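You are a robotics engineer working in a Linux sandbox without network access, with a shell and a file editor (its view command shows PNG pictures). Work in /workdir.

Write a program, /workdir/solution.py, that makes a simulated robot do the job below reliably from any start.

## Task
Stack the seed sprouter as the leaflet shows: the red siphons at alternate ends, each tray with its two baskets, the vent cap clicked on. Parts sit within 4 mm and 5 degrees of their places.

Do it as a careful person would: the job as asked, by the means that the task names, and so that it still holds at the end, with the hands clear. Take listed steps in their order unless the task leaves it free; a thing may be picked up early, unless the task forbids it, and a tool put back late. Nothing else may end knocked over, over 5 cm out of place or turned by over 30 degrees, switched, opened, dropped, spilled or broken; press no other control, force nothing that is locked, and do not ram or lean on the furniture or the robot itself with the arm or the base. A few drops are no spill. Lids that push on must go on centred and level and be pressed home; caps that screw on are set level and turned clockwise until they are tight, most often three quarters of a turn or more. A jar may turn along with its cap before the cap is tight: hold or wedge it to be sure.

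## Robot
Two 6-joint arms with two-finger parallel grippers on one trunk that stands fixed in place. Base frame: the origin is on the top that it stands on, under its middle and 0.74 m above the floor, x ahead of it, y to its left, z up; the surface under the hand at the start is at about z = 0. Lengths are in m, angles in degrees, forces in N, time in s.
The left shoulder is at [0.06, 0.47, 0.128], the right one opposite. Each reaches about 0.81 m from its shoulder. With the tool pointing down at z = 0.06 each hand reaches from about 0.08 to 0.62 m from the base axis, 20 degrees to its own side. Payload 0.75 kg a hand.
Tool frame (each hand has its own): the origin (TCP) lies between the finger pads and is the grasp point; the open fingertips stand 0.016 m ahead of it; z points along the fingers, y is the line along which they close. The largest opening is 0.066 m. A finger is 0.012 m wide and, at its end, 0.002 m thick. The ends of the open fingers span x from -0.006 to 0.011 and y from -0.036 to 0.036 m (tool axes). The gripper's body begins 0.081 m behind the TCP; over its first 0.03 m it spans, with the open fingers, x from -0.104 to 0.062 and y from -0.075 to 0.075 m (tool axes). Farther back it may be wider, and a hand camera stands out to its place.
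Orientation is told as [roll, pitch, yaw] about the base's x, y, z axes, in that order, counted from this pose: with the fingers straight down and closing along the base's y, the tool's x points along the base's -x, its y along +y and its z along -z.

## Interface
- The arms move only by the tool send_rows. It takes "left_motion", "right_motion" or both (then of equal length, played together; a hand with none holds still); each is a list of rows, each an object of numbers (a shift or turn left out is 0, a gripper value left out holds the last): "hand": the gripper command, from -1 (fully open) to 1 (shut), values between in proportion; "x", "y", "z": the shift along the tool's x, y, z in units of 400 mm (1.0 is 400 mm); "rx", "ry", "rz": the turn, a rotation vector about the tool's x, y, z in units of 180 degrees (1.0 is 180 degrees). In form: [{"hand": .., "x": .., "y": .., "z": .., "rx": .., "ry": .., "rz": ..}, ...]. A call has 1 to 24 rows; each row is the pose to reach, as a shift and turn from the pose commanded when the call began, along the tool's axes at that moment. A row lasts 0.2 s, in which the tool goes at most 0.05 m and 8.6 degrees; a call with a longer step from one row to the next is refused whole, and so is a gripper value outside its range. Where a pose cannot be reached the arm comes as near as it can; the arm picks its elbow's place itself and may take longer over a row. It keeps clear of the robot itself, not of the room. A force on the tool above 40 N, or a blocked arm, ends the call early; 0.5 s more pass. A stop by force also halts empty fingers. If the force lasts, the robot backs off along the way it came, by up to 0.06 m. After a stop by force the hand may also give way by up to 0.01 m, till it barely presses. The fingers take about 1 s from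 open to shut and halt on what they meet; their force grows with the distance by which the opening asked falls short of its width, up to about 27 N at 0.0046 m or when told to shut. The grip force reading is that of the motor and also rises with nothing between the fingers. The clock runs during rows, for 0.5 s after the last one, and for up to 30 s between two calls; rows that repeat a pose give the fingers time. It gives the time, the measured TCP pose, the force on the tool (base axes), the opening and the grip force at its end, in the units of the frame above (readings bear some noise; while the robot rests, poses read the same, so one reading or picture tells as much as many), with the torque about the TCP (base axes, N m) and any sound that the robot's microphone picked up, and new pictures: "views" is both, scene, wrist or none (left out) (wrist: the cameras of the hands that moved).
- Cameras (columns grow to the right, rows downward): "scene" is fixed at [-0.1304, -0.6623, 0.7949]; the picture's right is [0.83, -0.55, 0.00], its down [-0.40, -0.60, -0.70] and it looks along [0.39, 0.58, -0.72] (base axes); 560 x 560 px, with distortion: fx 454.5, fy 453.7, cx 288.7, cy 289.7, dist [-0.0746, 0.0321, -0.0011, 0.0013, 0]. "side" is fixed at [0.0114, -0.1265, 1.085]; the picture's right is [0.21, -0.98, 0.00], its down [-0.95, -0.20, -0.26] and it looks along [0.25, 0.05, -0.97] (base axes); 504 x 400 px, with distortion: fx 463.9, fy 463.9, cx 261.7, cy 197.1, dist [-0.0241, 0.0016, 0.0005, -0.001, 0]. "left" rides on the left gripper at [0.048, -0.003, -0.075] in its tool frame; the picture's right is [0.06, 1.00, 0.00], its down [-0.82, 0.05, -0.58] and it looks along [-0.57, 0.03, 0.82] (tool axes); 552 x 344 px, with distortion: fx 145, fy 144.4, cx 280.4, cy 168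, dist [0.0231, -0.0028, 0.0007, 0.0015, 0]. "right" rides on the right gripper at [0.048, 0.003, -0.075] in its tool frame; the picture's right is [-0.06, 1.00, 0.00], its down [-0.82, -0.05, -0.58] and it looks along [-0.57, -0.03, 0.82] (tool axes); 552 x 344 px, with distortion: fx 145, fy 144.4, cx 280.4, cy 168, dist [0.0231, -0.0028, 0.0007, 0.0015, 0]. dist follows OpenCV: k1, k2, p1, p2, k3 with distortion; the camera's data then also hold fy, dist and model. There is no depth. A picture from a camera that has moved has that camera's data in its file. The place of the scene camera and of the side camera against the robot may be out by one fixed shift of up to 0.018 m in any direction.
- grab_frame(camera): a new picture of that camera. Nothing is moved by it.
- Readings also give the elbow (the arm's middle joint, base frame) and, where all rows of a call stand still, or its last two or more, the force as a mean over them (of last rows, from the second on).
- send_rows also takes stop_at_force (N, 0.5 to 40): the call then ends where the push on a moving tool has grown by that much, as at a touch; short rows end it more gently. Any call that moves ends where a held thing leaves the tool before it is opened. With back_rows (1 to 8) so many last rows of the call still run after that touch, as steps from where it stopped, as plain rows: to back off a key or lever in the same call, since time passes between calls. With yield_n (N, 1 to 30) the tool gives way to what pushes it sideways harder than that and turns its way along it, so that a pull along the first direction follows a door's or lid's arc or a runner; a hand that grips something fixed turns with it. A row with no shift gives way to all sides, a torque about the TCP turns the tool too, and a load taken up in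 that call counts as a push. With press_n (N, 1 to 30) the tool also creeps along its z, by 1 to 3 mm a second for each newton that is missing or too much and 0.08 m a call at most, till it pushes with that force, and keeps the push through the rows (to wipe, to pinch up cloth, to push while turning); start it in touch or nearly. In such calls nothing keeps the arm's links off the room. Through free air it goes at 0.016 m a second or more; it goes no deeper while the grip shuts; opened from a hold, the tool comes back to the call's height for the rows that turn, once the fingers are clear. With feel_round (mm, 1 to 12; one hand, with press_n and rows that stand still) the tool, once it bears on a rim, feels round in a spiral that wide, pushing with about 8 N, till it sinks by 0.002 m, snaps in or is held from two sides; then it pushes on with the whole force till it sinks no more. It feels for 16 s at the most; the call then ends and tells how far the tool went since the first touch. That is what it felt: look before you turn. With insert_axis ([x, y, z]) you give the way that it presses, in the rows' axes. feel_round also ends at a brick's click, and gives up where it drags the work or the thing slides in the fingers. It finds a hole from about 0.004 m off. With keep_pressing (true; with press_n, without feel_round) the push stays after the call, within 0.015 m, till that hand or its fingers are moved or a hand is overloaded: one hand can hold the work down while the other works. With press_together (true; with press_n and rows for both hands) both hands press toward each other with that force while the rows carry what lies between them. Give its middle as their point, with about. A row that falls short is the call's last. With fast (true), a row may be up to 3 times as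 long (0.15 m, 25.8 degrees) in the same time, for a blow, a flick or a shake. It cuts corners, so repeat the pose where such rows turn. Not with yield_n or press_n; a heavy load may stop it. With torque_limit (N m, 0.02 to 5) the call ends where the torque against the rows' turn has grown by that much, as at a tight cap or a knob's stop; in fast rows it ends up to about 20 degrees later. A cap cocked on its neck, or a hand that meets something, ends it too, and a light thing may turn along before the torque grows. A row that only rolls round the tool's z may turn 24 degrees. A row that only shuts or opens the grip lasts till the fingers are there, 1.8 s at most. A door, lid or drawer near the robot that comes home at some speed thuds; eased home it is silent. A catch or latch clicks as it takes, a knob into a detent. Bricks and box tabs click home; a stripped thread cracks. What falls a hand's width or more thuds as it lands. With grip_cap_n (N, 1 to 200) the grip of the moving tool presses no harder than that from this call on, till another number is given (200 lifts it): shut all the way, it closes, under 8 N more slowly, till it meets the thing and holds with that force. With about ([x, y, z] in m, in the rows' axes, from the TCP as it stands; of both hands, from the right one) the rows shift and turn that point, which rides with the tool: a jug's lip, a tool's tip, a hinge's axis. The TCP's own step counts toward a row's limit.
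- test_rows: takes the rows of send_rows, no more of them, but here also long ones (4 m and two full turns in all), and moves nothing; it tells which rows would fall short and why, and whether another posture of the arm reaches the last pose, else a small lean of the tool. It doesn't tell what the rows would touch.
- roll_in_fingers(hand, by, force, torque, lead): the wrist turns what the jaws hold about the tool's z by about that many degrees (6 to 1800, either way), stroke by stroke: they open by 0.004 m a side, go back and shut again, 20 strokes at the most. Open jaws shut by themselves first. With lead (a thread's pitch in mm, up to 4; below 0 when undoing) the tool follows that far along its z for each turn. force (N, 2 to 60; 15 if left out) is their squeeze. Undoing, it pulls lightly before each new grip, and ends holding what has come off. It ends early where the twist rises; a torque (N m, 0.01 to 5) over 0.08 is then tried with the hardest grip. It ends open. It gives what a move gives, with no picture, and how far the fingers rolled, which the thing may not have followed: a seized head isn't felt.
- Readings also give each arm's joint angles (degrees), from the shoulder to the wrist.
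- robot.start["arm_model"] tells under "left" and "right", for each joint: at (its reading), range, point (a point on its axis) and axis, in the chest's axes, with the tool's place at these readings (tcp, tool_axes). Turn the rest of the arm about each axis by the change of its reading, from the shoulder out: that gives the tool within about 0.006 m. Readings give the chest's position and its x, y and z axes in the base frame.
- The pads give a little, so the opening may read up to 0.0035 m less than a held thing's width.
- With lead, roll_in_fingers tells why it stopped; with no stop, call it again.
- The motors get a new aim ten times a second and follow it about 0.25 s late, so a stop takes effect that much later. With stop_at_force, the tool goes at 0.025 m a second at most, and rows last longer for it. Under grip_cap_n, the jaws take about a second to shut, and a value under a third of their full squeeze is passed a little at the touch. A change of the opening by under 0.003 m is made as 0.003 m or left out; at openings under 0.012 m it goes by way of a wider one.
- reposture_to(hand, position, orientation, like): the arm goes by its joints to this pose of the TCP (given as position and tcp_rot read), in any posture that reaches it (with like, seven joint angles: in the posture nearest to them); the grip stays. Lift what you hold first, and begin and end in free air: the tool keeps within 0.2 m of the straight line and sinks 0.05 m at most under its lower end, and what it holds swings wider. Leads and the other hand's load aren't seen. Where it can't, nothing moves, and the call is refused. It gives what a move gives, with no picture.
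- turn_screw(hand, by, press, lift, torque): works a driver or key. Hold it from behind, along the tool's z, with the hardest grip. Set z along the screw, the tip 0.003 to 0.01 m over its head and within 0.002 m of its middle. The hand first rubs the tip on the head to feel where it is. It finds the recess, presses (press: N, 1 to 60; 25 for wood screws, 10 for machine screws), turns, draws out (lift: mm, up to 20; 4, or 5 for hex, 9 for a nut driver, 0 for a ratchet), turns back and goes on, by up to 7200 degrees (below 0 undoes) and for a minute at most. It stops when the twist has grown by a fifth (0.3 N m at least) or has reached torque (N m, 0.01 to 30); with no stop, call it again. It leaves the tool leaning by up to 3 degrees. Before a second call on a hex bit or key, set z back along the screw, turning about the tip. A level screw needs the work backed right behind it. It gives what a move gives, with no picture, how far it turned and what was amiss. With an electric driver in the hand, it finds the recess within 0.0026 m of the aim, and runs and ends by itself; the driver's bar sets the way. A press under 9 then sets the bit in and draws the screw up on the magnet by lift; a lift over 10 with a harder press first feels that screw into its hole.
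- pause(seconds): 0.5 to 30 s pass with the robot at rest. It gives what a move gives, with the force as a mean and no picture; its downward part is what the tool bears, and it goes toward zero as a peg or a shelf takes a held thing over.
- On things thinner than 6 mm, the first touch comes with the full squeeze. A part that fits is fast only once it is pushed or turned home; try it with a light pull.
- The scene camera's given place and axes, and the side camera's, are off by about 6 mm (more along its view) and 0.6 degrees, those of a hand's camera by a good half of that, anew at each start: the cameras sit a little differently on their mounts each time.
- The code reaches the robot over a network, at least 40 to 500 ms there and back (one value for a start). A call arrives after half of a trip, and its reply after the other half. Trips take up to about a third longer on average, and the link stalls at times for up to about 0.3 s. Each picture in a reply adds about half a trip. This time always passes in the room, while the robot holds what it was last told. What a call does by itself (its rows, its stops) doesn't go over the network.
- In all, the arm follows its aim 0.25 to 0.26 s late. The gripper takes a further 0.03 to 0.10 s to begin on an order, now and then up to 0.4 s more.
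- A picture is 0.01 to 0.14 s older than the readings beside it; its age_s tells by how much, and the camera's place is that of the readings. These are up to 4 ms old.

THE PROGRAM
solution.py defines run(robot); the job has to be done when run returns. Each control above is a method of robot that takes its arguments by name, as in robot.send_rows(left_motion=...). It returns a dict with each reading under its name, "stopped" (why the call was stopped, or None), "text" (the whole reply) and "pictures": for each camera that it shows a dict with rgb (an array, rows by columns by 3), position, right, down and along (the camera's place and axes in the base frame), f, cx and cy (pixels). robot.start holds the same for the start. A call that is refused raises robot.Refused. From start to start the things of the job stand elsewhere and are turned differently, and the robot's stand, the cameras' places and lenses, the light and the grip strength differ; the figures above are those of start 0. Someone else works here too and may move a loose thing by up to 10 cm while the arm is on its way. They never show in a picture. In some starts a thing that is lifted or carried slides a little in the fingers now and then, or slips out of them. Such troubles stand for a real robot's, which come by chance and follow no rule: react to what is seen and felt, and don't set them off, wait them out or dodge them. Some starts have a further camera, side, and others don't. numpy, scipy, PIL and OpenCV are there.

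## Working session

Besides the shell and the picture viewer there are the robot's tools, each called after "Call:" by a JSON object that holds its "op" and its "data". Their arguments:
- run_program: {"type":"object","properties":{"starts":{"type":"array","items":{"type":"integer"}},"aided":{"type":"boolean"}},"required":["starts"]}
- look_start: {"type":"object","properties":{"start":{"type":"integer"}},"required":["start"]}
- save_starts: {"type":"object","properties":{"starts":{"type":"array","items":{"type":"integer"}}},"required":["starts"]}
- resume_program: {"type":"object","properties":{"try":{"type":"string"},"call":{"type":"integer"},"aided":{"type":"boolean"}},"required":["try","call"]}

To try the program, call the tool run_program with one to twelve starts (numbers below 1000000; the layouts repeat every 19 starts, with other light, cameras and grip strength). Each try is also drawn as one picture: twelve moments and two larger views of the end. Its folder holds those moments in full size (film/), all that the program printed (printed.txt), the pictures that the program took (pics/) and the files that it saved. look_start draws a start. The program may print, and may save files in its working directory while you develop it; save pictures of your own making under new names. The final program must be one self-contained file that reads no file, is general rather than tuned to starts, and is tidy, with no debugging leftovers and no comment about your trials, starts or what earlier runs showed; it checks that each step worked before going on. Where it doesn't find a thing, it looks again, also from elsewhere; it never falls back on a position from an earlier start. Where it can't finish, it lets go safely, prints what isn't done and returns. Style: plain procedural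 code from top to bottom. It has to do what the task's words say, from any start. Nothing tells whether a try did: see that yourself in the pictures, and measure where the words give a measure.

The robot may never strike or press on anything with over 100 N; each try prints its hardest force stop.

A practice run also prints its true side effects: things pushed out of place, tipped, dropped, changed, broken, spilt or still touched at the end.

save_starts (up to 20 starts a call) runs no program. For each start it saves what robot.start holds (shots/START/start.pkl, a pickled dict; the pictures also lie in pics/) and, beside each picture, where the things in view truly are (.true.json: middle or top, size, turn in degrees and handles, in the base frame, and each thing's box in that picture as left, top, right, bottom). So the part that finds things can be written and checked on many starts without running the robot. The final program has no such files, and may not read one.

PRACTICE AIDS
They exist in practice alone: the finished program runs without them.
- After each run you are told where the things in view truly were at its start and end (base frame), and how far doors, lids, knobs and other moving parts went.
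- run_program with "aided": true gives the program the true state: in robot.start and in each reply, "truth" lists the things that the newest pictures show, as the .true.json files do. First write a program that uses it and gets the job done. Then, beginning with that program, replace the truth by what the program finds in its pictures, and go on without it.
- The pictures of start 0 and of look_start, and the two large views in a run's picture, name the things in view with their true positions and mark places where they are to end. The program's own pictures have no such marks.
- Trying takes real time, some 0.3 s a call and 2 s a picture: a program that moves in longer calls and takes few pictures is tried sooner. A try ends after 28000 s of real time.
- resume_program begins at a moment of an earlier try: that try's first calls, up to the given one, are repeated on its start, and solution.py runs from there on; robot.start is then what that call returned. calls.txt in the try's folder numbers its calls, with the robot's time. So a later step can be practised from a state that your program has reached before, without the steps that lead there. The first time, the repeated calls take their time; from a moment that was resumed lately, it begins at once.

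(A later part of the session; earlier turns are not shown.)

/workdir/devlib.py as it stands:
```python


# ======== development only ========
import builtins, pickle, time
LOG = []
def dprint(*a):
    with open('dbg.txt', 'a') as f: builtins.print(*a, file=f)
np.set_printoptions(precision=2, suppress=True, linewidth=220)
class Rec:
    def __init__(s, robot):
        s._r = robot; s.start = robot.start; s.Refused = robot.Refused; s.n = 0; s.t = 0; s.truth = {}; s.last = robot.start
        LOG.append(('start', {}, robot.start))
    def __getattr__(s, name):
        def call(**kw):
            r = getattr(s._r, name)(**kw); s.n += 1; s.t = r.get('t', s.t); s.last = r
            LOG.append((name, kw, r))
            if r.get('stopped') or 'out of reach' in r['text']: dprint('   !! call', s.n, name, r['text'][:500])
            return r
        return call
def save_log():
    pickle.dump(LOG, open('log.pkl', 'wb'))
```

View /workdir/tmp/a.png

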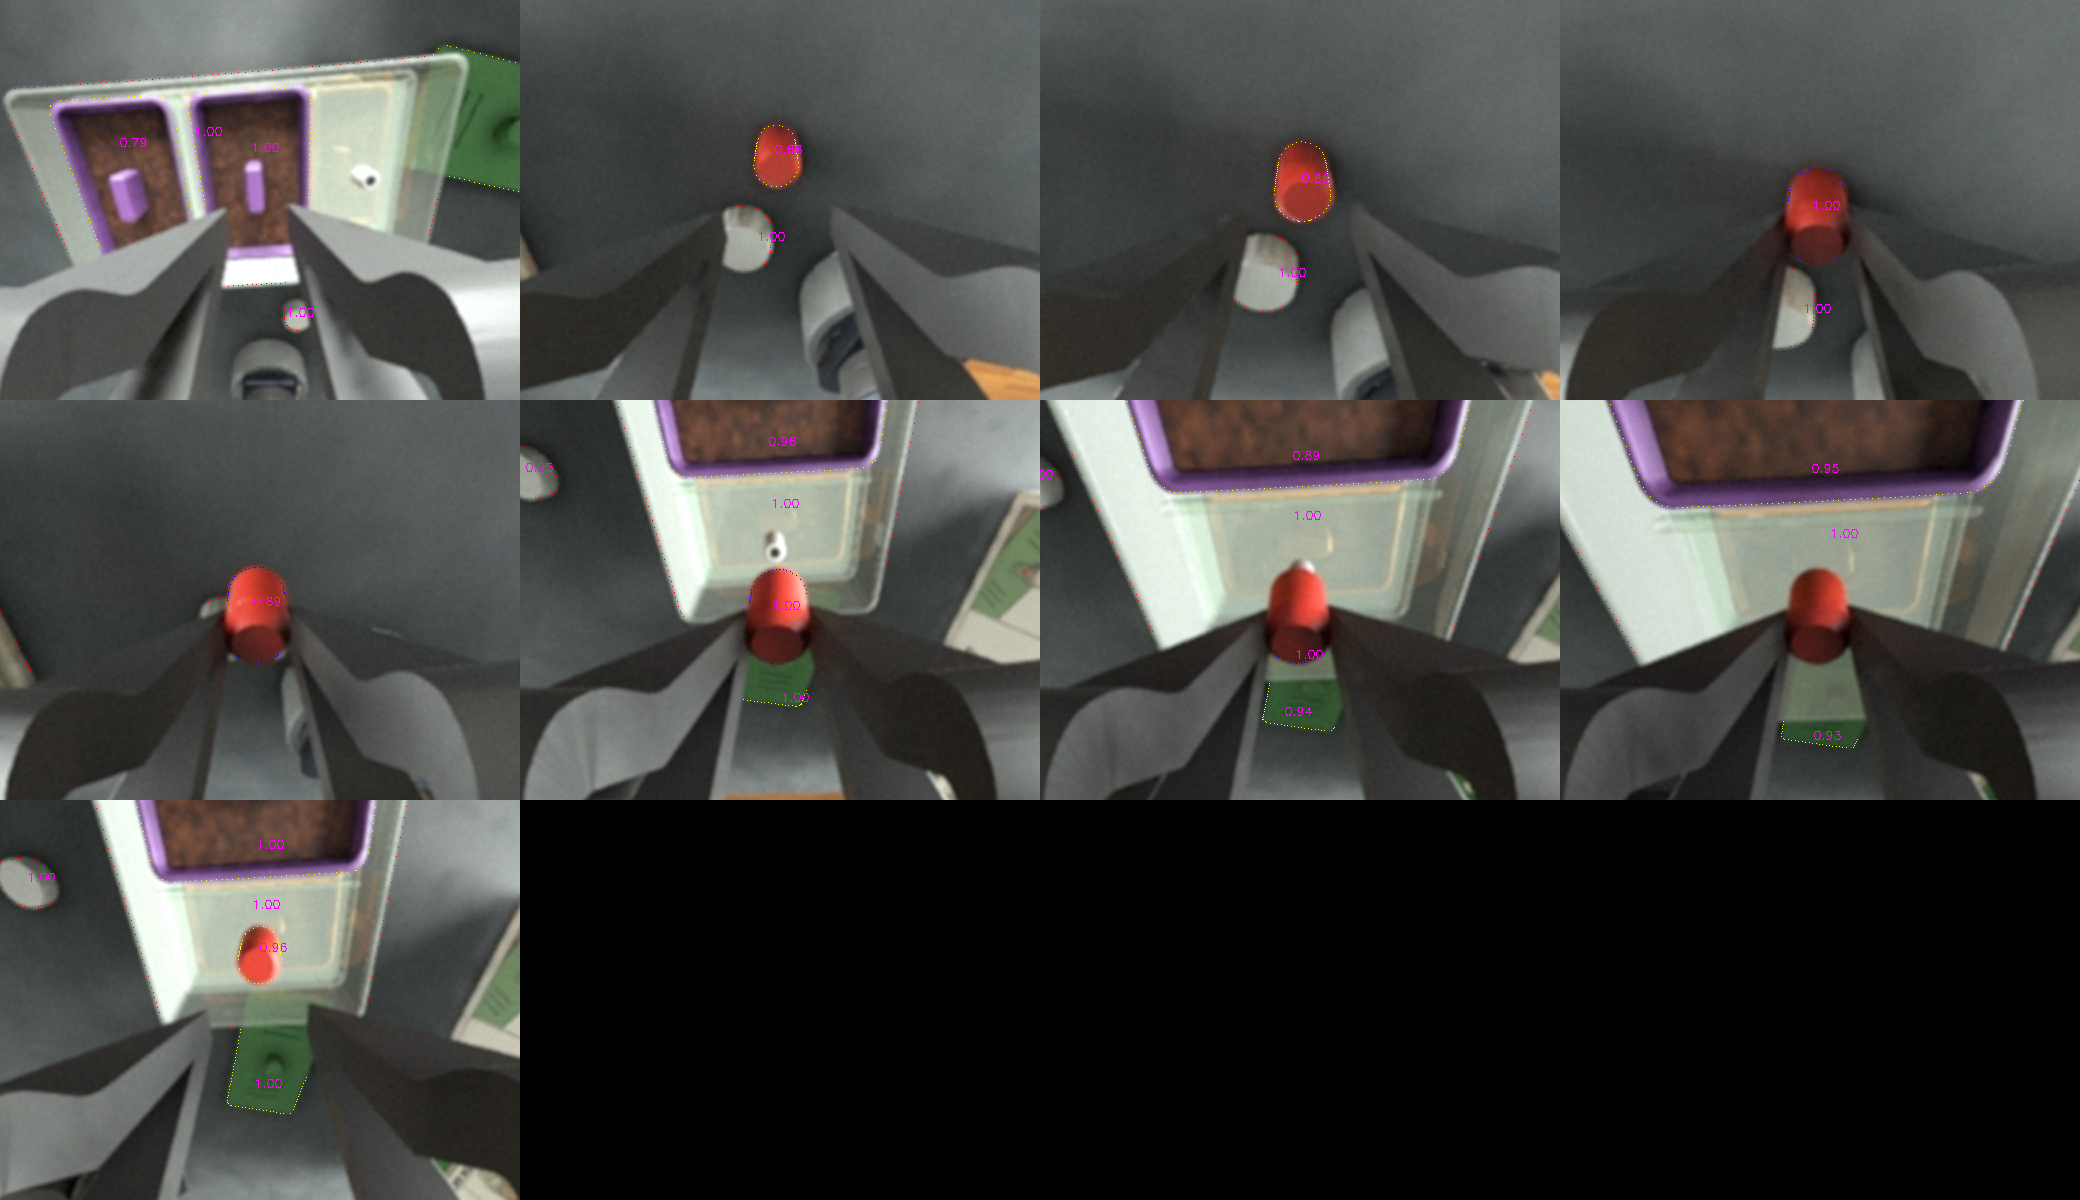

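```bash
cd /workdir && ls && wc -l src/*.py && cat build.sh && cat src/p1_geometry.py
```

```text
a5.py
ba.py
ba2.py
ba3.py
base0.py
build.sh
dev1.py
devlib.py
devq.py
dump.py
ex1.py
ex2.py
ex3.py
ex4.py
ex5.py
ex6.py
ex7.py
g1.py
g2.py
g3.py
g4.py
g5.py
g6.py
kin0.py
lib0.py
m1.py
m2.py
mont.py
pics
plot0.py
runs
shots
solution.py
src
start0
t1.py
t10.py
t2.py
t3.py
t4.py
t5.py
t6.py
t7.py
t8.py
t9.py
tmp
vis0.py
  258 src/p1_geometry.py
  152 src/p2_arm.py
  238 src/p3_vision.py
  213 src/p4_find.py
  200 src/p5_motion.py
   71 src/p6_plan.py
  154 src/p7_task.py
 1286 total
#!/bin/bash
cd /workdir; cat src/p*.py devlib.py "$@" > solution.py; python -m pyflakes solution.py 2>/dev/null; python -c "import ast;ast.parse(open('solution.py').read())"
"""Stack the seed sprouter: three trays with baskets and siphons, the lid and the vent cap.

The hand cameras find the parts by their outlines. One Kalman filter holds the
places of the parts and the errors of both arms, and every picture refines it.
Lengths are in metres and angles in radians; a pose is a 4 x 4 matrix.
"""
import cv2
import numpy as np
from numpy.linalg import inv, norm
from scipy.linalg import block_diag
from scipy.spatial import ConvexHull
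from scipy.spatial.transform import Rotation

MM = 1e-3
DEG = np.pi / 180
X, Y, Z = np.eye(3)


class Trouble(Exception):
    """A step did not work."""


# ---------------------------------------------------------------- poses and shapes

def pose(shift=(0, 0, 0), turn=(0, 0, 0)):
    T = np.eye(4)
    T[:3, :3] = cv2.Rodrigues(np.array(turn, float))[0]
    T[:3, 3] = shift
    return T


def upright(x, y, z=0.0, yaw=0.0):
    return pose((x, y, z), Z * yaw)


def raised(T, height):
    return pose(Z * height) @ T


def twist(T):
    """The shift and the rotation vector of a pose."""
    return np.r_[T[:3, 3], Rotation.from_matrix(T[:3, :3]).as_rotvec()]


def adjoint(T):
    """Carries a small twist from the frame T into the frame that T is given in."""
    R = T[:3, :3]
    return np.block([[R, np.cross(T[:3, 3], R.T).T], [np.zeros((3, 3)), R]])


def apply(T, points):
    return points @ T[:3, :3].T + T[:3, 3]


def yaw_of(T):
    return np.arctan2(T[1, 0], T[0, 0])


def tilt_of(T):
    return np.arccos(min(T[2, 2], 1.0))


def wrap(angle):
    return (angle + np.pi) % (2 * np.pi) - np.pi


def spread(across, up, tilt, yaw):
    """The covariance of a pose, from deviations in mm and degrees."""
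    return np.diag([across * MM, across * MM, up * MM, tilt * DEG, tilt * DEG, yaw * DEG]) ** 2


def ring(length, width, radius, z):
    """A level rectangle with round corners, from measures in mm."""
    points = []
    for k, (sx, sy) in enumerate(((1, 1), (-1, 1), (-1, -1), (1, -1))):
        for a in np.linspace(k, k + 1, 5) * np.pi / 2:
            points.append((sx * (length / 2 - radius) + radius * np.cos(a),
                           sy * (width / 2 - radius) + radius * np.sin(a), z))
    return np.array(points) * MM


def disc(diameter, z):
    a = np.arange(24) * np.pi / 12
    return np.c_[diameter / 2 * np.cos(a), diameter / 2 * np.sin(a), np.full(24, z)] * MM


def solid(*rings):
    """The convex hull of the rings: corners, face planes, and edges with their two faces."""
    corners = np.vstack(rings)
    hull = ConvexHull(corners)
    planes = hull.equations
    edges = [(face[k - 2], face[k - 1], i, beside[k])
             for i, (face, beside) in enumerate(zip(hull.simplices, hull.neighbors))
             for k in range(3)
             if beside[k] > i and planes[i, :3] @ planes[beside[k], :3] < 1 - 1e-7]
    return dict(corners=corners, planes=planes, edges=np.array(edges),
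                faces=np.unique(planes.round(6), axis=0), middle=corners.mean(0))


def outline(shape, eye, step):
    """Points along the outline of a solid seen from eye, with their tangents and normals."""
    front = shape["planes"][:, :3] @ eye + shape["planes"][:, 3] > 0
    edges = shape["edges"][front[shape["edges"][:, 2]] != front[shape["edges"][:, 3]]]
    first = shape["corners"][edges[:, 0]]
    along = shape["corners"][edges[:, 1]] - first
    length = norm(along, axis=1)
    end = np.cumsum(length)
    s = np.arange(step / 2, length.sum(), step)
    k = np.searchsorted(end, s)
    tangent = along[k] / length[k, None]
    points = first[k] + tangent * (length[k] - end[k] + s)[:, None]
    normal = np.cross(tangent, points - eye)
    normal *= np.sign(((points - shape["middle"]) * normal).sum(1))[:, None]
    return points, tangent, normal / (norm(normal, axis=1)[:, None] + 1e-12)


def silhouette(pieces, eye, step):
    """The outline of a thing that is made of several solids."""
    parts = []
    for piece in pieces:
        points, tangent, normal = outline(piece, eye, step)
        clear = np.ones(len(points), bool)
        for other in pieces:
            if other is not piece:
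                clear &= np.isinf(entry(other, eye, points + normal * step / 2))
        parts.append(np.c_[points, tangent, normal][clear])
    return np.hsplit(np.vstack(parts), 3)


def entry(shape, eye, points):
    """Where the rays from eye to the points enter a solid: 1 is at the point, inf is a miss."""
    faces = shape["faces"]
    slope = (points - eye) @ faces[:, :3].T
    t = -(faces[:, :3] @ eye + faces[:, 3]) / np.where(slope == 0, 1e-12, slope)
    enter = np.where(slope < 0, t, -np.inf).max(1)
    leave = np.where(slope >= 0, t, np.inf).min(1)
    return np.where((enter < leave) & (leave > 0), enter, np.inf)


def distance(shape, points):
    """How far points lie outside a solid, at the least."""
    return (points @ shape["faces"][:, :3].T + shape["faces"][:, 3]).max(-1)


# ---------------------------------------------------------------- the parts

# A part's frame stands at the middle of its foot. A tray's stub is at its +x end.
SHAPES = {
    "dish": [solid(ring(175.8, 91.6, 5.7, 51.3), ring(175.8, 92, 5.7, 6)),
             solid(ring(199.5, 116, 14, 9.2), ring(197, 115.5, 14, 1.8))],
    "tray": [solid(ring(175.4, 91.6, 5.7, 45.5), ring(175.4, 91.6, 5.7, 6), ring(168, 84.5, 3, 0))],
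    "lid": [solid(ring(176.4, 92.4, 7, 7), ring(176.4, 92.4, 7, 5), ring(168, 84, 3, 0))],
    "basket": [solid(ring(55, 83, 6, 14.5), ring(53.5, 81.5, 6, 4.5))],
    "siphon": [solid(disc(19, 0), disc(19, 24.5), disc(13.5, 29))],
    "cap": [solid(disc(32, 0), disc(31, 20.5))],
}
BODIES = {
    "dish": solid(ring(176, 92, 5.5, 52), ring(200, 116, 12, 9), ring(200, 116, 12, 0)),
    "tray": SHAPES["tray"][0],
    "lid": solid(ring(176, 92, 6.5, 7), ring(176, 92, 6.5, 0), disc(22, 27)),
    "basket": solid(ring(55, 83, 6, 14.5), ring(55, 83, 6, 0), ring(6, 25, 1, 30)),
    "siphon": SHAPES["siphon"][0],
    "cap": SHAPES["cap"][0],
    "leaflet": solid(ring(420, 193, 1, 0), ring(420, 4, 1, 265) + Y * 45 * MM),
    "foot": solid(disc(115, 0), disc(110, 110)),
    "pole": solid(disc(50, 100), disc(50, 700) - X * 0.2),
    "turret": solid(disc(200, 0), disc(200, 25), disc(130, 170)),
}
# For the search: length, width and height of a part's upper and lower edge, in mm.
OUTLINES = {
    "dish": ((175.5, 91.5, 51.5), (199, 116, 5)),
    "tray": ((175.5, 91.5, 45.5), (175.5, 91.5, 4)),
    "lid": ((176, 92, 7), (176, 92, 5)),
    "basket": ((55, 83, 14.5), (55, 83, 5)),
    "siphon": ((19, 19, 25), (19, 19, 0)),
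    "cap": ((32, 32, 20.5), (32, 32, 0)),
}
ROUND = ("siphon", "cap")
# Each sort of part: its kind, how many there are, the channel in which it stands out
# from the mat, and its tint (red against green, yellow against blue).
SORTS = {
    "lid": ("lid", 1, "green", (-0.41, 0.26)),
    "orange basket": ("basket", 2, "orange", (0.53, 0.6)),
    "green basket": ("basket", 2, "green", (-0.31, 0.23)),
    "purple basket": ("basket", 2, "purple", (0.33, -0.25)),
    "siphon": ("siphon", 3, "red", (1.2, 0.68)),
    "dish": ("dish", 1, "pale", (0.1, 0.13)),
    "tray": ("tray", 3, "pale", (0.0, 0.03)),
    "vent cap": ("cap", 1, "pale", (0.05, 0.02)),
}
CHANNELS = {
    "pale": (1 / 3, 1 / 3, 1 / 3),
    "green": (-0.5, 1, -0.5),
    "orange": (1, 0, -1),
    "purple": (0.5, -1, 0.5),
    "red": (1, -1, 0),
}

STUB = np.array([65, 0, 24]) * MM

# One finger as convex pieces, in mm: tool x, distance outward from the pad, tool z.
FINGER = [
    [(x, t, z) for xs, ts, z in (((-1.5, 8), (0, 2), 16), ((-16, 18), (6, 25), -36),
                                 ((-20, 18), (7, 25), -59)) for x in xs for t in ts],
    [(x, t, z) for x, z in ((18, -38), (21.5, -43), (24, -49), (23.5, -55), (18, -60))
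     for t in (6, 26)],
    [(x, t, z) for x in (-20, 18) for t, z in ((7, -59), (26, -59), (7, -81), (42, -81))],
]


def finger_pieces(width):
    return [(np.array(piece) * MM + Y * width / 2) * (1, side, 1)
            for side in (-1, 1) for piece in FINGER]


# ---------------------------------------------------------------- the filter

# A node is a dict whose pose "T" is estimated; "at" gives its rows in the covariance.
FILTER = dict(nodes=[], cov=np.zeros((0, 0)))
THINGS = []


def add_node(node, T, cov):
    n = len(FILTER["cov"])
    FILTER["cov"] = np.pad(FILTER["cov"], (0, 6))
    FILTER["nodes"].append(node)
    node["at"] = slice(n, n + 6)
    reset_node(node, T, cov)
    return node


def reset_node(node, T, cov):
    node["T"] = T
    FILTER["cov"][node["at"]] = 0
    FILTER["cov"][:, node["at"]] = 0
    loosen_node(node, cov)


def loosen_node(node, cov):
    FILTER["cov"][node["at"], node["at"]] += cov


def update_filter(jacobian, prior, shift, posterior):
    """Takes in that the twist jacobian @ state, of covariance prior, was found to be shift."""
    gain = np.linalg.solve(prior, jacobian @ FILTER["cov"]).T
    change = gain @ shift
    cov = FILTER["cov"] - gain @ (prior - posterior) @ gain.T
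    FILTER["cov"] = (cov + cov.T) / 2
    for node in FILTER["nodes"]:
        node["T"] = node["T"] @ pose(*change[node["at"]].reshape(2, 3))


def narrow_filter(jacobian, cov):
    """Takes in that the twist jacobian @ state is known to within cov."""
    prior = jacobian @ FILTER["cov"] @ jacobian.T
    update_filter(jacobian, prior, np.zeros(len(cov)), inv(inv(prior) + inv(cov)))
```

```bash
cd /workdir && cat src/p2_arm.py src/p3_vision.py
```

```text
# ---------------------------------------------------------------- the arms

# Joints: waist, shoulder, elbow, forearm roll, wrist pitch, wrist roll; all 0 points straight up.
AXES = (Z, Y, Y, Z, Y, Z)
DOWN = np.diag([-1.0, 1.0, -1.0])
OPEN = 0.066
ARMS = {}


def make_arm(start, name):
    model = start["arm_model"][name]
    points = np.array(model["point"] + [model["tcp"]]) + start["chest position"]
    upper, fore, hand = (norm(points[b] - points[a]) for a, b in ((1, 3), (3, 5), (5, 7)))
    arm = dict(name=name, side=np.sign(points[1, 1]), shoulder=points[1], held=None,
               offsets=(0, 0, upper, fore, 0, 0), lengths=(upper, fore, hand),
               trim=np.zeros((2, 6)), synced=False, resting=False)
    take_readings(arm, start)
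    arm["mount"] = inv(arm["read"]) @ camera_pose(start["pictures"][name])
    errors = [spread(4, 4, 1.0, 0.1)]
    for axis, offset in zip(AXES, (1.5, 2, 2, 2.5, 2.5, 3)):
        errors.append(np.diag(np.r_[np.full(3, 0.6 * MM), (0.2 + axis * offset) * DEG]) ** 2)
    errors += [spread(3, 3, 0.4, 0.4), spread(0, 0, 0, 0)]
    arm["errors"] = [add_node({}, np.eye(4), cov) for cov in errors]
    # The joints' errors largely cancel at the fingertips.
    frames = chain(arm, arm["q"])
    jacobian = np.zeros((3, len(FILTER["cov"])))
    for node, frame in zip(arm["errors"], frames[:7]):
        jacobian[:, node["at"]] = adjoint(inv(frames[7]) @ frame)[:3]
    narrow_filter(jacobian, np.eye(3) * (5 * MM) ** 2)
    return arm


def chain(arm, q, true=True):
    """The frames of the base, the six links and the tool: as they truly lie, or as read."""
    errors = [node["T"] for node in arm["errors"]] if true else [np.eye(4)] * 7
    frames = [pose(arm["shoulder"]) @ errors[0]]
    for axis, offset, angle, error in zip(AXES, arm["offsets"], q, errors[1:]):
        frames.append(frames[-1] @ pose(Z * offset, axis * angle) @ error)
    return frames + [frames[-1] @ pose(Z * arm["lengths"][2])]


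def tool_pose(arm):
    return chain(arm, arm["q"])[-1]


def model_joints(arm, T):
    """The joints of the error-free arm for a tool pose; stretched if it is out of reach."""
    upper, fore, hand = arm["lengths"]
    wrist = T[:3, 3] - hand * T[:3, 2] - arm["shoulder"]
    bend = np.arccos(np.clip((wrist @ wrist - upper ** 2 - fore ** 2) / (2 * upper * fore), -1, 1))
    waist = np.arctan2(wrist[1], wrist[0])
    lean = np.arctan2(norm(wrist[:2]), wrist[2])
    lean -= np.arctan2(fore * np.sin(bend), upper + fore * np.cos(bend))
    R = (pose(turn=Z * waist) @ pose(turn=Y * (lean + bend)))[:3, :3].T @ T[:3, :3]
    return np.array([waist, lean, bend, np.arctan2(R[1, 2], R[0, 2]),
                     np.arccos(np.clip(R[2, 2], -1, 1)), np.arctan2(R[2, 1], -R[2, 0])])


def joints_for(arm, T, rounds=3):
    """The readings at which the tool truly stands at T, or None if they are out of range."""
    aim = T
    q = model_joints(arm, aim)
    for _ in range(rounds):
        aim = chain(arm, q, true=False)[-1] @ inv(chain(arm, q)[-1]) @ T
        q = model_joints(arm, aim)
    return q if room_in_joints(q) > 0 else None


def room_in_joints(q):
    low = np.array([-140, -50, 10, -120, 15, -171]) * DEG
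    high = np.array([140, 78, 155, 120, 122, 171]) * DEG
    return min((q - low).min(), (high - q).min())


def take_readings(arm, reply):
    name = arm["name"]
    arm["read"] = pose(reply[name + "_position"])
    turn = Rotation.from_euler("xyz", reply[name + "_tcp_rot"], degrees=True)
    arm["read"][:3, :3] = turn.as_matrix() @ DOWN
    arm["q"] = model_joints(arm, arm["read"])
    arm["width"] = reply[name + "_width"]


def lead(arm, q, way):
    """How far each joint's command has to lie from it to move it up (way 1), down (-1) or not (0)."""
    out = arm["lengths"][0] * np.sin(q[1]) + arm["lengths"][1] * np.sin(q[1] + q[2])
    up = np.array([0.1, 0.3 - 1.2 * out, 0, 0.15, 0.15, 0.12]) * DEG + arm["trim"][0]
    down = np.array([-0.1, -0.15 - 5 * out, -0.8, -0.15, -0.3, -0.2]) * DEG + arm["trim"][1]
    return (up + down) / 2 + way * (up - down) / 2


def reposture(robot, arm, q):
    """Goes to the joints q by a command that does not depend on the one before."""
    order = q + lead(arm, q, np.sign(q - arm["q"]))
    T = chain(arm, order, true=False)[-1]
    angles = Rotation.from_matrix(T[:3, :3] @ DOWN).as_euler("xyz", degrees=True)
    reply = robot.reposture_to(hand=arm["name"], position=T[:3, 3].tolist(),
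                               orientation=angles.tolist())
    take_readings(arm, reply)
    arm.update(order=order, synced=not reply["stopped"])


def send(robot, arm, orders, **options):
    """Commands the joints orders, one a row. Tells whether all rows were run."""
    for first in range(0, len(orders), 24):
        part = orders[first:first + 24]
        base = inv(chain(arm, arm["order"], true=False)[-1])
        steps = [twist(base @ chain(arm, q, true=False)[-1]) / np.repeat([0.4, np.pi], 3)
                 for q in part]
        rows = [dict(zip(("x", "y", "z", "rx", "ry", "rz"), step.tolist())) for step in steps]
        reply = robot.send_rows(**{arm["name"] + "_motion": rows}, **options)
        take_readings(arm, reply)
        arm["order"] = part[-1]
        if reply["stopped"] or "out of reach" in reply["text"]:
            arm.update(order=arm["q"] + lead(arm, arm["q"], 0), synced=False)
            return False
    return True


def follow(robot, arm, path, step=40 * MM, learn=True):
    """Moves through the joint readings in path, at most step a row.

    A joint that is to stand still is commanded to the middle of its friction, where it sticks best.
    """
    orders, before = [arm["order"]], arm["q"]
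    for q in path:
        way = np.sign(q - before) * (abs(q - before) > 1e-5)
        begin, end = before + lead(arm, before, way), q + lead(arm, q, way)
        count = rows_needed(arm, before, q, step)
        for order in np.linspace(begin, end, count + 1)[1:]:
            parts = rows_needed(arm, orders[-1], order, 48 * MM, 8.4 * DEG)
            orders += list(np.linspace(orders[-1], order, parts + 1)[1:])
        before = q
    if not send(robot, arm, orders[1:] + orders[-1:]):
        raise Trouble(f"the {arm['name']} arm was stopped on its way")
    if learn:
        missing = np.clip(path[-1] - arm["q"], -0.6 * DEG, 0.6 * DEG)
        arm["trim"] += 0.3 * missing * [way > 0, way < 0]


def rows_needed(arm, a, b, step, turn=7 * DEG):
    tools = [chain(arm, a + (b - a) * s, true=False)[-1] for s in np.linspace(0, 1, 5)]
    moves = [twist(inv(p) @ q) for p, q in zip(tools, tools[1:])]
    return 1 + int(4 * max(max(norm(m[:3]) / step, norm(m[3:]) / turn) for m in moves))


def set_grip(robot, arm, width):
    """Opens the fingers to width; 0 shuts them on what lies between."""
    row = dict(hand=float(np.clip(1 - 2 * width / OPEN, -1, 1)))
    take_readings(arm, robot.send_rows(**{arm["name"] + "_motion": [row]}))


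# ---------------------------------------------------------------- pictures

SEEN = 0.6
FAINTEST = 2.0


def camera_pose(picture):
    T = pose(picture["position"])
    axes = np.array([picture["right"], picture["down"], picture["along"]]).T
    T[:3, :3] = Rotation.from_matrix(axes).as_matrix()
    return T


def pixels(view, points):
    """Projects points given in the camera's frame."""
    lens = view["lens"]
    depth = np.maximum(points[..., 2], 1e-4)
    x, y = np.clip(points[..., 0] / depth, -3, 3), np.clip(points[..., 1] / depth, -3, 3)
    k1, k2, p1, p2, k3 = lens["dist"]
    r2 = np.minimum(x * x + y * y, 7)
    gain = 1 + r2 * (k1 + r2 * (k2 + r2 * k3))
    u = lens["f"] * (x * gain + 2 * p1 * x * y + p2 * (r2 + 2 * x * x)) + lens["cx"]
    v = lens["fy"] * (y * gain + p1 * (r2 + 2 * y * y) + 2 * p2 * x * y) + lens["cy"]
    return np.stack([u, v], -1).astype(np.float32)


def sample(image, uv, border=cv2.BORDER_REPLICATE):
    if len(uv) == 0:
        return np.zeros(uv.shape[:-1] + image.shape[2:], np.float32)
    if uv.ndim == 2:
        return sample(image, uv[None], border)[0]
    return cv2.remap(image, uv.astype(np.float32), None, cv2.INTER_LINEAR, borderMode=border)


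def camera_frames(view):
    """The frames at which the nodes of the arm's errors act; the last one is the camera."""
    arm = view["arm"]
    frames = chain(arm, view["q"])
    mount = frames[7] @ arm["mount"] @ arm["errors"][7]["T"]
    return frames[:7] + [mount, mount @ arm["errors"][8]["T"]]


def make_view(arm, picture):
    """Prepares a picture: its colours are balanced so that the mat is grey."""
    view = dict(arm=arm, lens=picture, width=arm["width"],
                q=model_joints(arm, camera_pose(picture) @ inv(arm["mount"])))
    open_view(view)
    rgb = cv2.GaussianBlur(picture["rgb"].astype(np.float32), (0, 0), 0.6)
    ground = np.mgrid[-0.1:0.7:0.01, -0.55:0.55:0.01, 0:1].reshape(3, -1).T
    uv = pixels(view, apply(inv(camera_frames(view)[-1]), ground))
    seen = sample(rgb, uv[sample(view["free"], uv, cv2.BORDER_CONSTANT) > 0.99])
    if arm["held"] is None and len(seen) > 100:
        arm["mat"] = np.median(seen[seen.sum(1) <= np.percentile(seen.sum(1), 60)], axis=0) + 1
    mat = arm["mat"]
    view["rgb"] = rgb * (mat.mean() / mat)
    view["mat"] = mat.mean()
    view["channels"] = {name: view["rgb"] @ np.float32(mix) for name, mix in CHANNELS.items()}
    light = view["channels"]["pale"] + np.float32(view["mat"])
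    for name, channel in view["channels"].items():
        channel *= 80 / view["mat"] if name == "pale" else 160 / light
    return view


def open_view(view):
    """Gives the view an error of its own in the filter, and masks the fingers."""
    arm = view["arm"]
    reset_node(arm["errors"][8], np.eye(4), spread(0.3, 0.3, 0.12, 0.12))
    to_camera = inv(arm["mount"] @ arm["errors"][7]["T"])
    free = np.zeros(view["lens"]["rgb"].shape[:2], np.float32)
    free[2:-2, 2:-2] = 1
    for piece in finger_pieces(view["width"]):
        points = apply(to_camera, piece)
        points = np.vstack([points + d * MM for d in (X, -X, Y, -Y)])
        cv2.fillConvexPoly(free, cv2.convexHull(pixels(view, points).astype(np.int32)), 0)
    view["free"] = cv2.erode(free, np.ones((3, 3)))


def world_pose(thing):
    """A held thing's pose is kept in the frame of its hand's camera."""
    arm = thing["hand"]
    if arm is None:
        return thing["T"]
    return tool_pose(arm) @ arm["mount"] @ arm["errors"][7]["T"] @ thing["T"]


def predict(view, thing):
    """The thing's pose in the camera's frame, and how the filter's nodes move it."""
    jacobian = np.zeros((6, len(FILTER["cov"])))
    if "at" in thing:
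        jacobian[:, thing["at"]] = np.eye(6)
    if thing["hand"] is view["arm"]:
        return thing["T"], jacobian
    frames = camera_frames(view)
    to_thing = inv(world_pose(thing))
    for node, frame in zip(view["arm"]["errors"], frames):
        jacobian[:, node["at"]] = -adjoint(to_thing @ frame)
    return inv(to_thing @ frames[-1]), jacobian


def neighbours(view, thing):
    """The other things near the line of sight, with their poses in the camera's frame."""
    to_camera = inv(camera_frames(view)[-1])
    poses = [(other, other["T"] if other["hand"] is view["arm"] else to_camera @ world_pose(other))
             for other in THINGS if other is not thing and other is not thing.get("inside")]
    middle = apply(predict(view, thing)[0], thing["body"]["middle"])
    near = []
    for other, T in poses:
        centre = apply(T, other["body"]["middle"])
        apart = np.arccos(np.clip(centre @ middle / norm(centre) / norm(middle), -1, 1))
        if apart < 0.1 + 1.3 * (other["radius"] / norm(centre) + thing["radius"] / norm(middle)):
            near.append((other, T))
    return near


def visible_outline(view, thing, T, others):
    """The free part of a thing's outline: pixels, outward normals, and their motion per twist."""
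    step = 2 * max(norm(T[:3, 3]), 0.08) / view["lens"]["f"]
    step = min(step, thing["radius"] / 6)
    points, tangent, normal = silhouette(thing["shape"], inv(T)[:3, 3], step)
    total = len(points)
    uv = pixels(view, apply(T, points))
    keep = (sample(view["free"], uv, cv2.BORDER_CONSTANT) > 0.99) & (apply(T, points)[:, 2] > 0.02)
    for other, U in others:
        confusing = thing["channel"] in ("pale", other["channel"])
        for out in (0, 1.2 * step):
            probe = apply(inv(U) @ T, points + normal * out)
            keep &= entry(other["body"], inv(U)[:3, 3], probe) >= (np.inf if confusing else 1)
    points, tangent, normal, uv = points[keep], tangent[keep], normal[keep], uv[keep]
    motion = np.stack([pixels(view, apply(T, points + d * MM)) - pixels(view, apply(T, points - d * MM))
                       for d in (X, Y, Z)], -1) / (2 * MM)
    along = np.einsum("nij,nj->ni", motion, tangent)
    across = np.c_[along[:, 1], -along[:, 0]] / (norm(along, axis=1)[:, None] + 1e-9)
    across *= np.sign(np.einsum("ni,nij,nj->n", across, motion, normal))[:, None]
    push = np.einsum("ni,nij->nj", across, motion)
    return uv, across, np.c_[push, np.cross(points, push)], len(uv) / max(total, 1)


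def nearest_edges(view, channel, uv, across, reach):
    """Along each normal, the offset and the strength of the best edge that is brighter inside."""
    s = np.arange(-2 * reach.max(initial=1) - 1, 2 * reach.max(initial=1) + 1.01, 0.25)
    line = uv[:, None] + s[:, None] * across[:, None]
    profile = sample(view["channels"][channel], line)
    free = sample(view["free"], line, cv2.BORDER_CONSTANT)[:, 2:-2] > 0.5
    slope, s = (profile[:, :-4] - profile[:, 4:]) * free, s[2:-2]
    left, middle, right = slope[:, :-2], slope[:, 1:-1], slope[:, 2:]
    peak = (middle >= left) & (middle > right) & (middle > 0) & free[:, :-2] & free[:, 2:]
    worth = np.sqrt(middle * peak) * np.exp(-0.5 * (s[1:-1] / reach[:, None]) ** 2)
    i, k = np.arange(len(uv)), worth.argmax(1)
    a, b, c = left[i, k], middle[i, k], right[i, k]
    return s[1:-1][k] + 0.125 * np.clip((a - c) / (a - 2 * b + c - 1e-9), -1, 1), b * peak[i, k]


def fit_outlines(view, things):
    """Fits the things' outlines to the picture together, within what the filter allows.

    Gives a record for each thing that is in view, and the prior covariance of their twists.
    """
    fits = []
    for thing in things:
        T, jacobian = predict(view, thing)
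        fit = dict(thing=thing, T=T, jacobian=jacobian, others=neighbours(view, thing))
        if len(visible_outline(view, thing, T, fit["others"])[0]) >= 12:
            fits.append(fit)
    if not fits:
        return [], None
    # Each fit has seven unknowns: the twist, and how far the edges are shifted outward by blur.
    jacobian = np.vstack([np.pad(fit["jacobian"], ((0, 1), (0, 0))) for fit in fits])
    prior = jacobian @ FILTER["cov"] @ jacobian.T
    for k, fit in enumerate(fits):
        fit["rows"] = slice(7 * k, 7 * k + 7)
        prior[fit["rows"], fit["rows"]] += model_error(fit["thing"], fit["T"])
    stiffness, x = inv(prior), np.zeros(len(prior))
    for limit in (12, 7, 4.5, 3, 2, 1.3, 1, 1):
        for fit in fits:
            match_edges(view, fit, x[fit["rows"]], prior[fit["rows"], fit["rows"]], limit)
        for narrowing in (1, 0.5, 0.3, 0.3):
            information, pull = stiffness.copy(), np.zeros(len(x))
            for fit in fits:
                J, rows = fit["motion"], fit["rows"]
                miss = (J @ x[rows] - fit["goal"]) / np.maximum(0.35, narrowing * fit["reach"])
                weight = fit["clear"] / (1 + miss ** 2) / (0.3 ** 2 * max(1, len(J) / 40))
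                fit["information"], fit["pull"] = (J.T * weight) @ J, (J.T * weight) @ fit["goal"]
                information[rows, rows] += fit["information"]
                pull[rows] = fit["pull"]
            x = np.linalg.solve(information, pull)
    for fit in fits:
        fit["shift"] = x[fit["rows"]]
        fit["support"] = support(fit)
    return fits, prior


def model_error(thing, T):
    """How far one fit may be off for reasons that all its edges share."""
    far = norm(T[:3, 3])
    cov = np.pad(spread(0.05 + 0.5 * far, 0.05 + 0.5 * far, 0.1 + 2 * far, 0.1 + 0.5 * far), (0, 1))
    cov[:3, :3] += np.outer(inv(T)[:3, 3], inv(T)[:3, 3]) * 0.004 ** 2
    cov[6, 6] = 0.3 ** 2
    if "at" not in thing:
        cov[:6, :6] += thing["doubt"]
    return cov


def match_edges(view, fit, shift, prior, limit):
    thing = fit["thing"]
    T = fit["T"] @ pose(shift[:3], shift[3:6])
    uv, across, motion, fit["share"] = visible_outline(view, thing, T, fit["others"])
    motion = np.c_[motion, np.ones(len(uv))]
    reach = np.clip(1.5 * np.sqrt(np.einsum("ni,ij,nj->n", motion, prior, motion)), 1, limit)
    offset, strength = nearest_edges(view, thing["channel"], uv, across, reach)
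    fit.update(motion=motion, reach=reach, goal=offset + motion[:, :6] @ shift[:6],
               clear=strength > FAINTEST, strength=strength)


def support(fit):
    """The share of the outline that lies on an edge, in the direction where it is least."""
    if len(fit["goal"]) < 12 or abs(fit["shift"][6]) > 1:
        return 0.0
    good = fit["clear"] & (abs(fit["motion"] @ fit["shift"] - fit["goal"]) < 0.9)
    level = fit["motion"][:, [0, 1, 5]] / [1, 1, fit["thing"]["radius"]]
    floor = np.eye(3) * 0.02 * (level ** 2).sum()
    ratio = np.linalg.solve(level.T @ level + floor, level[good].T @ level[good] + floor * good.mean())
    return np.linalg.eigvals(ratio).real.min()


def observe(view, things):
    """Refines the filter with those outlines that are seen where expected. Gives all fits."""
    fits, prior = fit_outlines(view, things)
    taken = [fit for fit in fits if fit["support"] > SEEN]
    if taken:
        rows = np.concatenate([np.r_[fit["rows"]] for fit in taken])
        prior = prior[np.ix_(rows, rows)]
        posterior = inv(inv(prior) + block_diag(*(fit["information"] for fit in taken)))
        jacobian = np.vstack([np.pad(fit["jacobian"], ((0, 1), (0, 0))) for fit in taken])
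        shift = posterior @ np.concatenate([fit["pull"] for fit in taken])
        update_filter(jacobian, prior, shift, posterior)
    return fits
```

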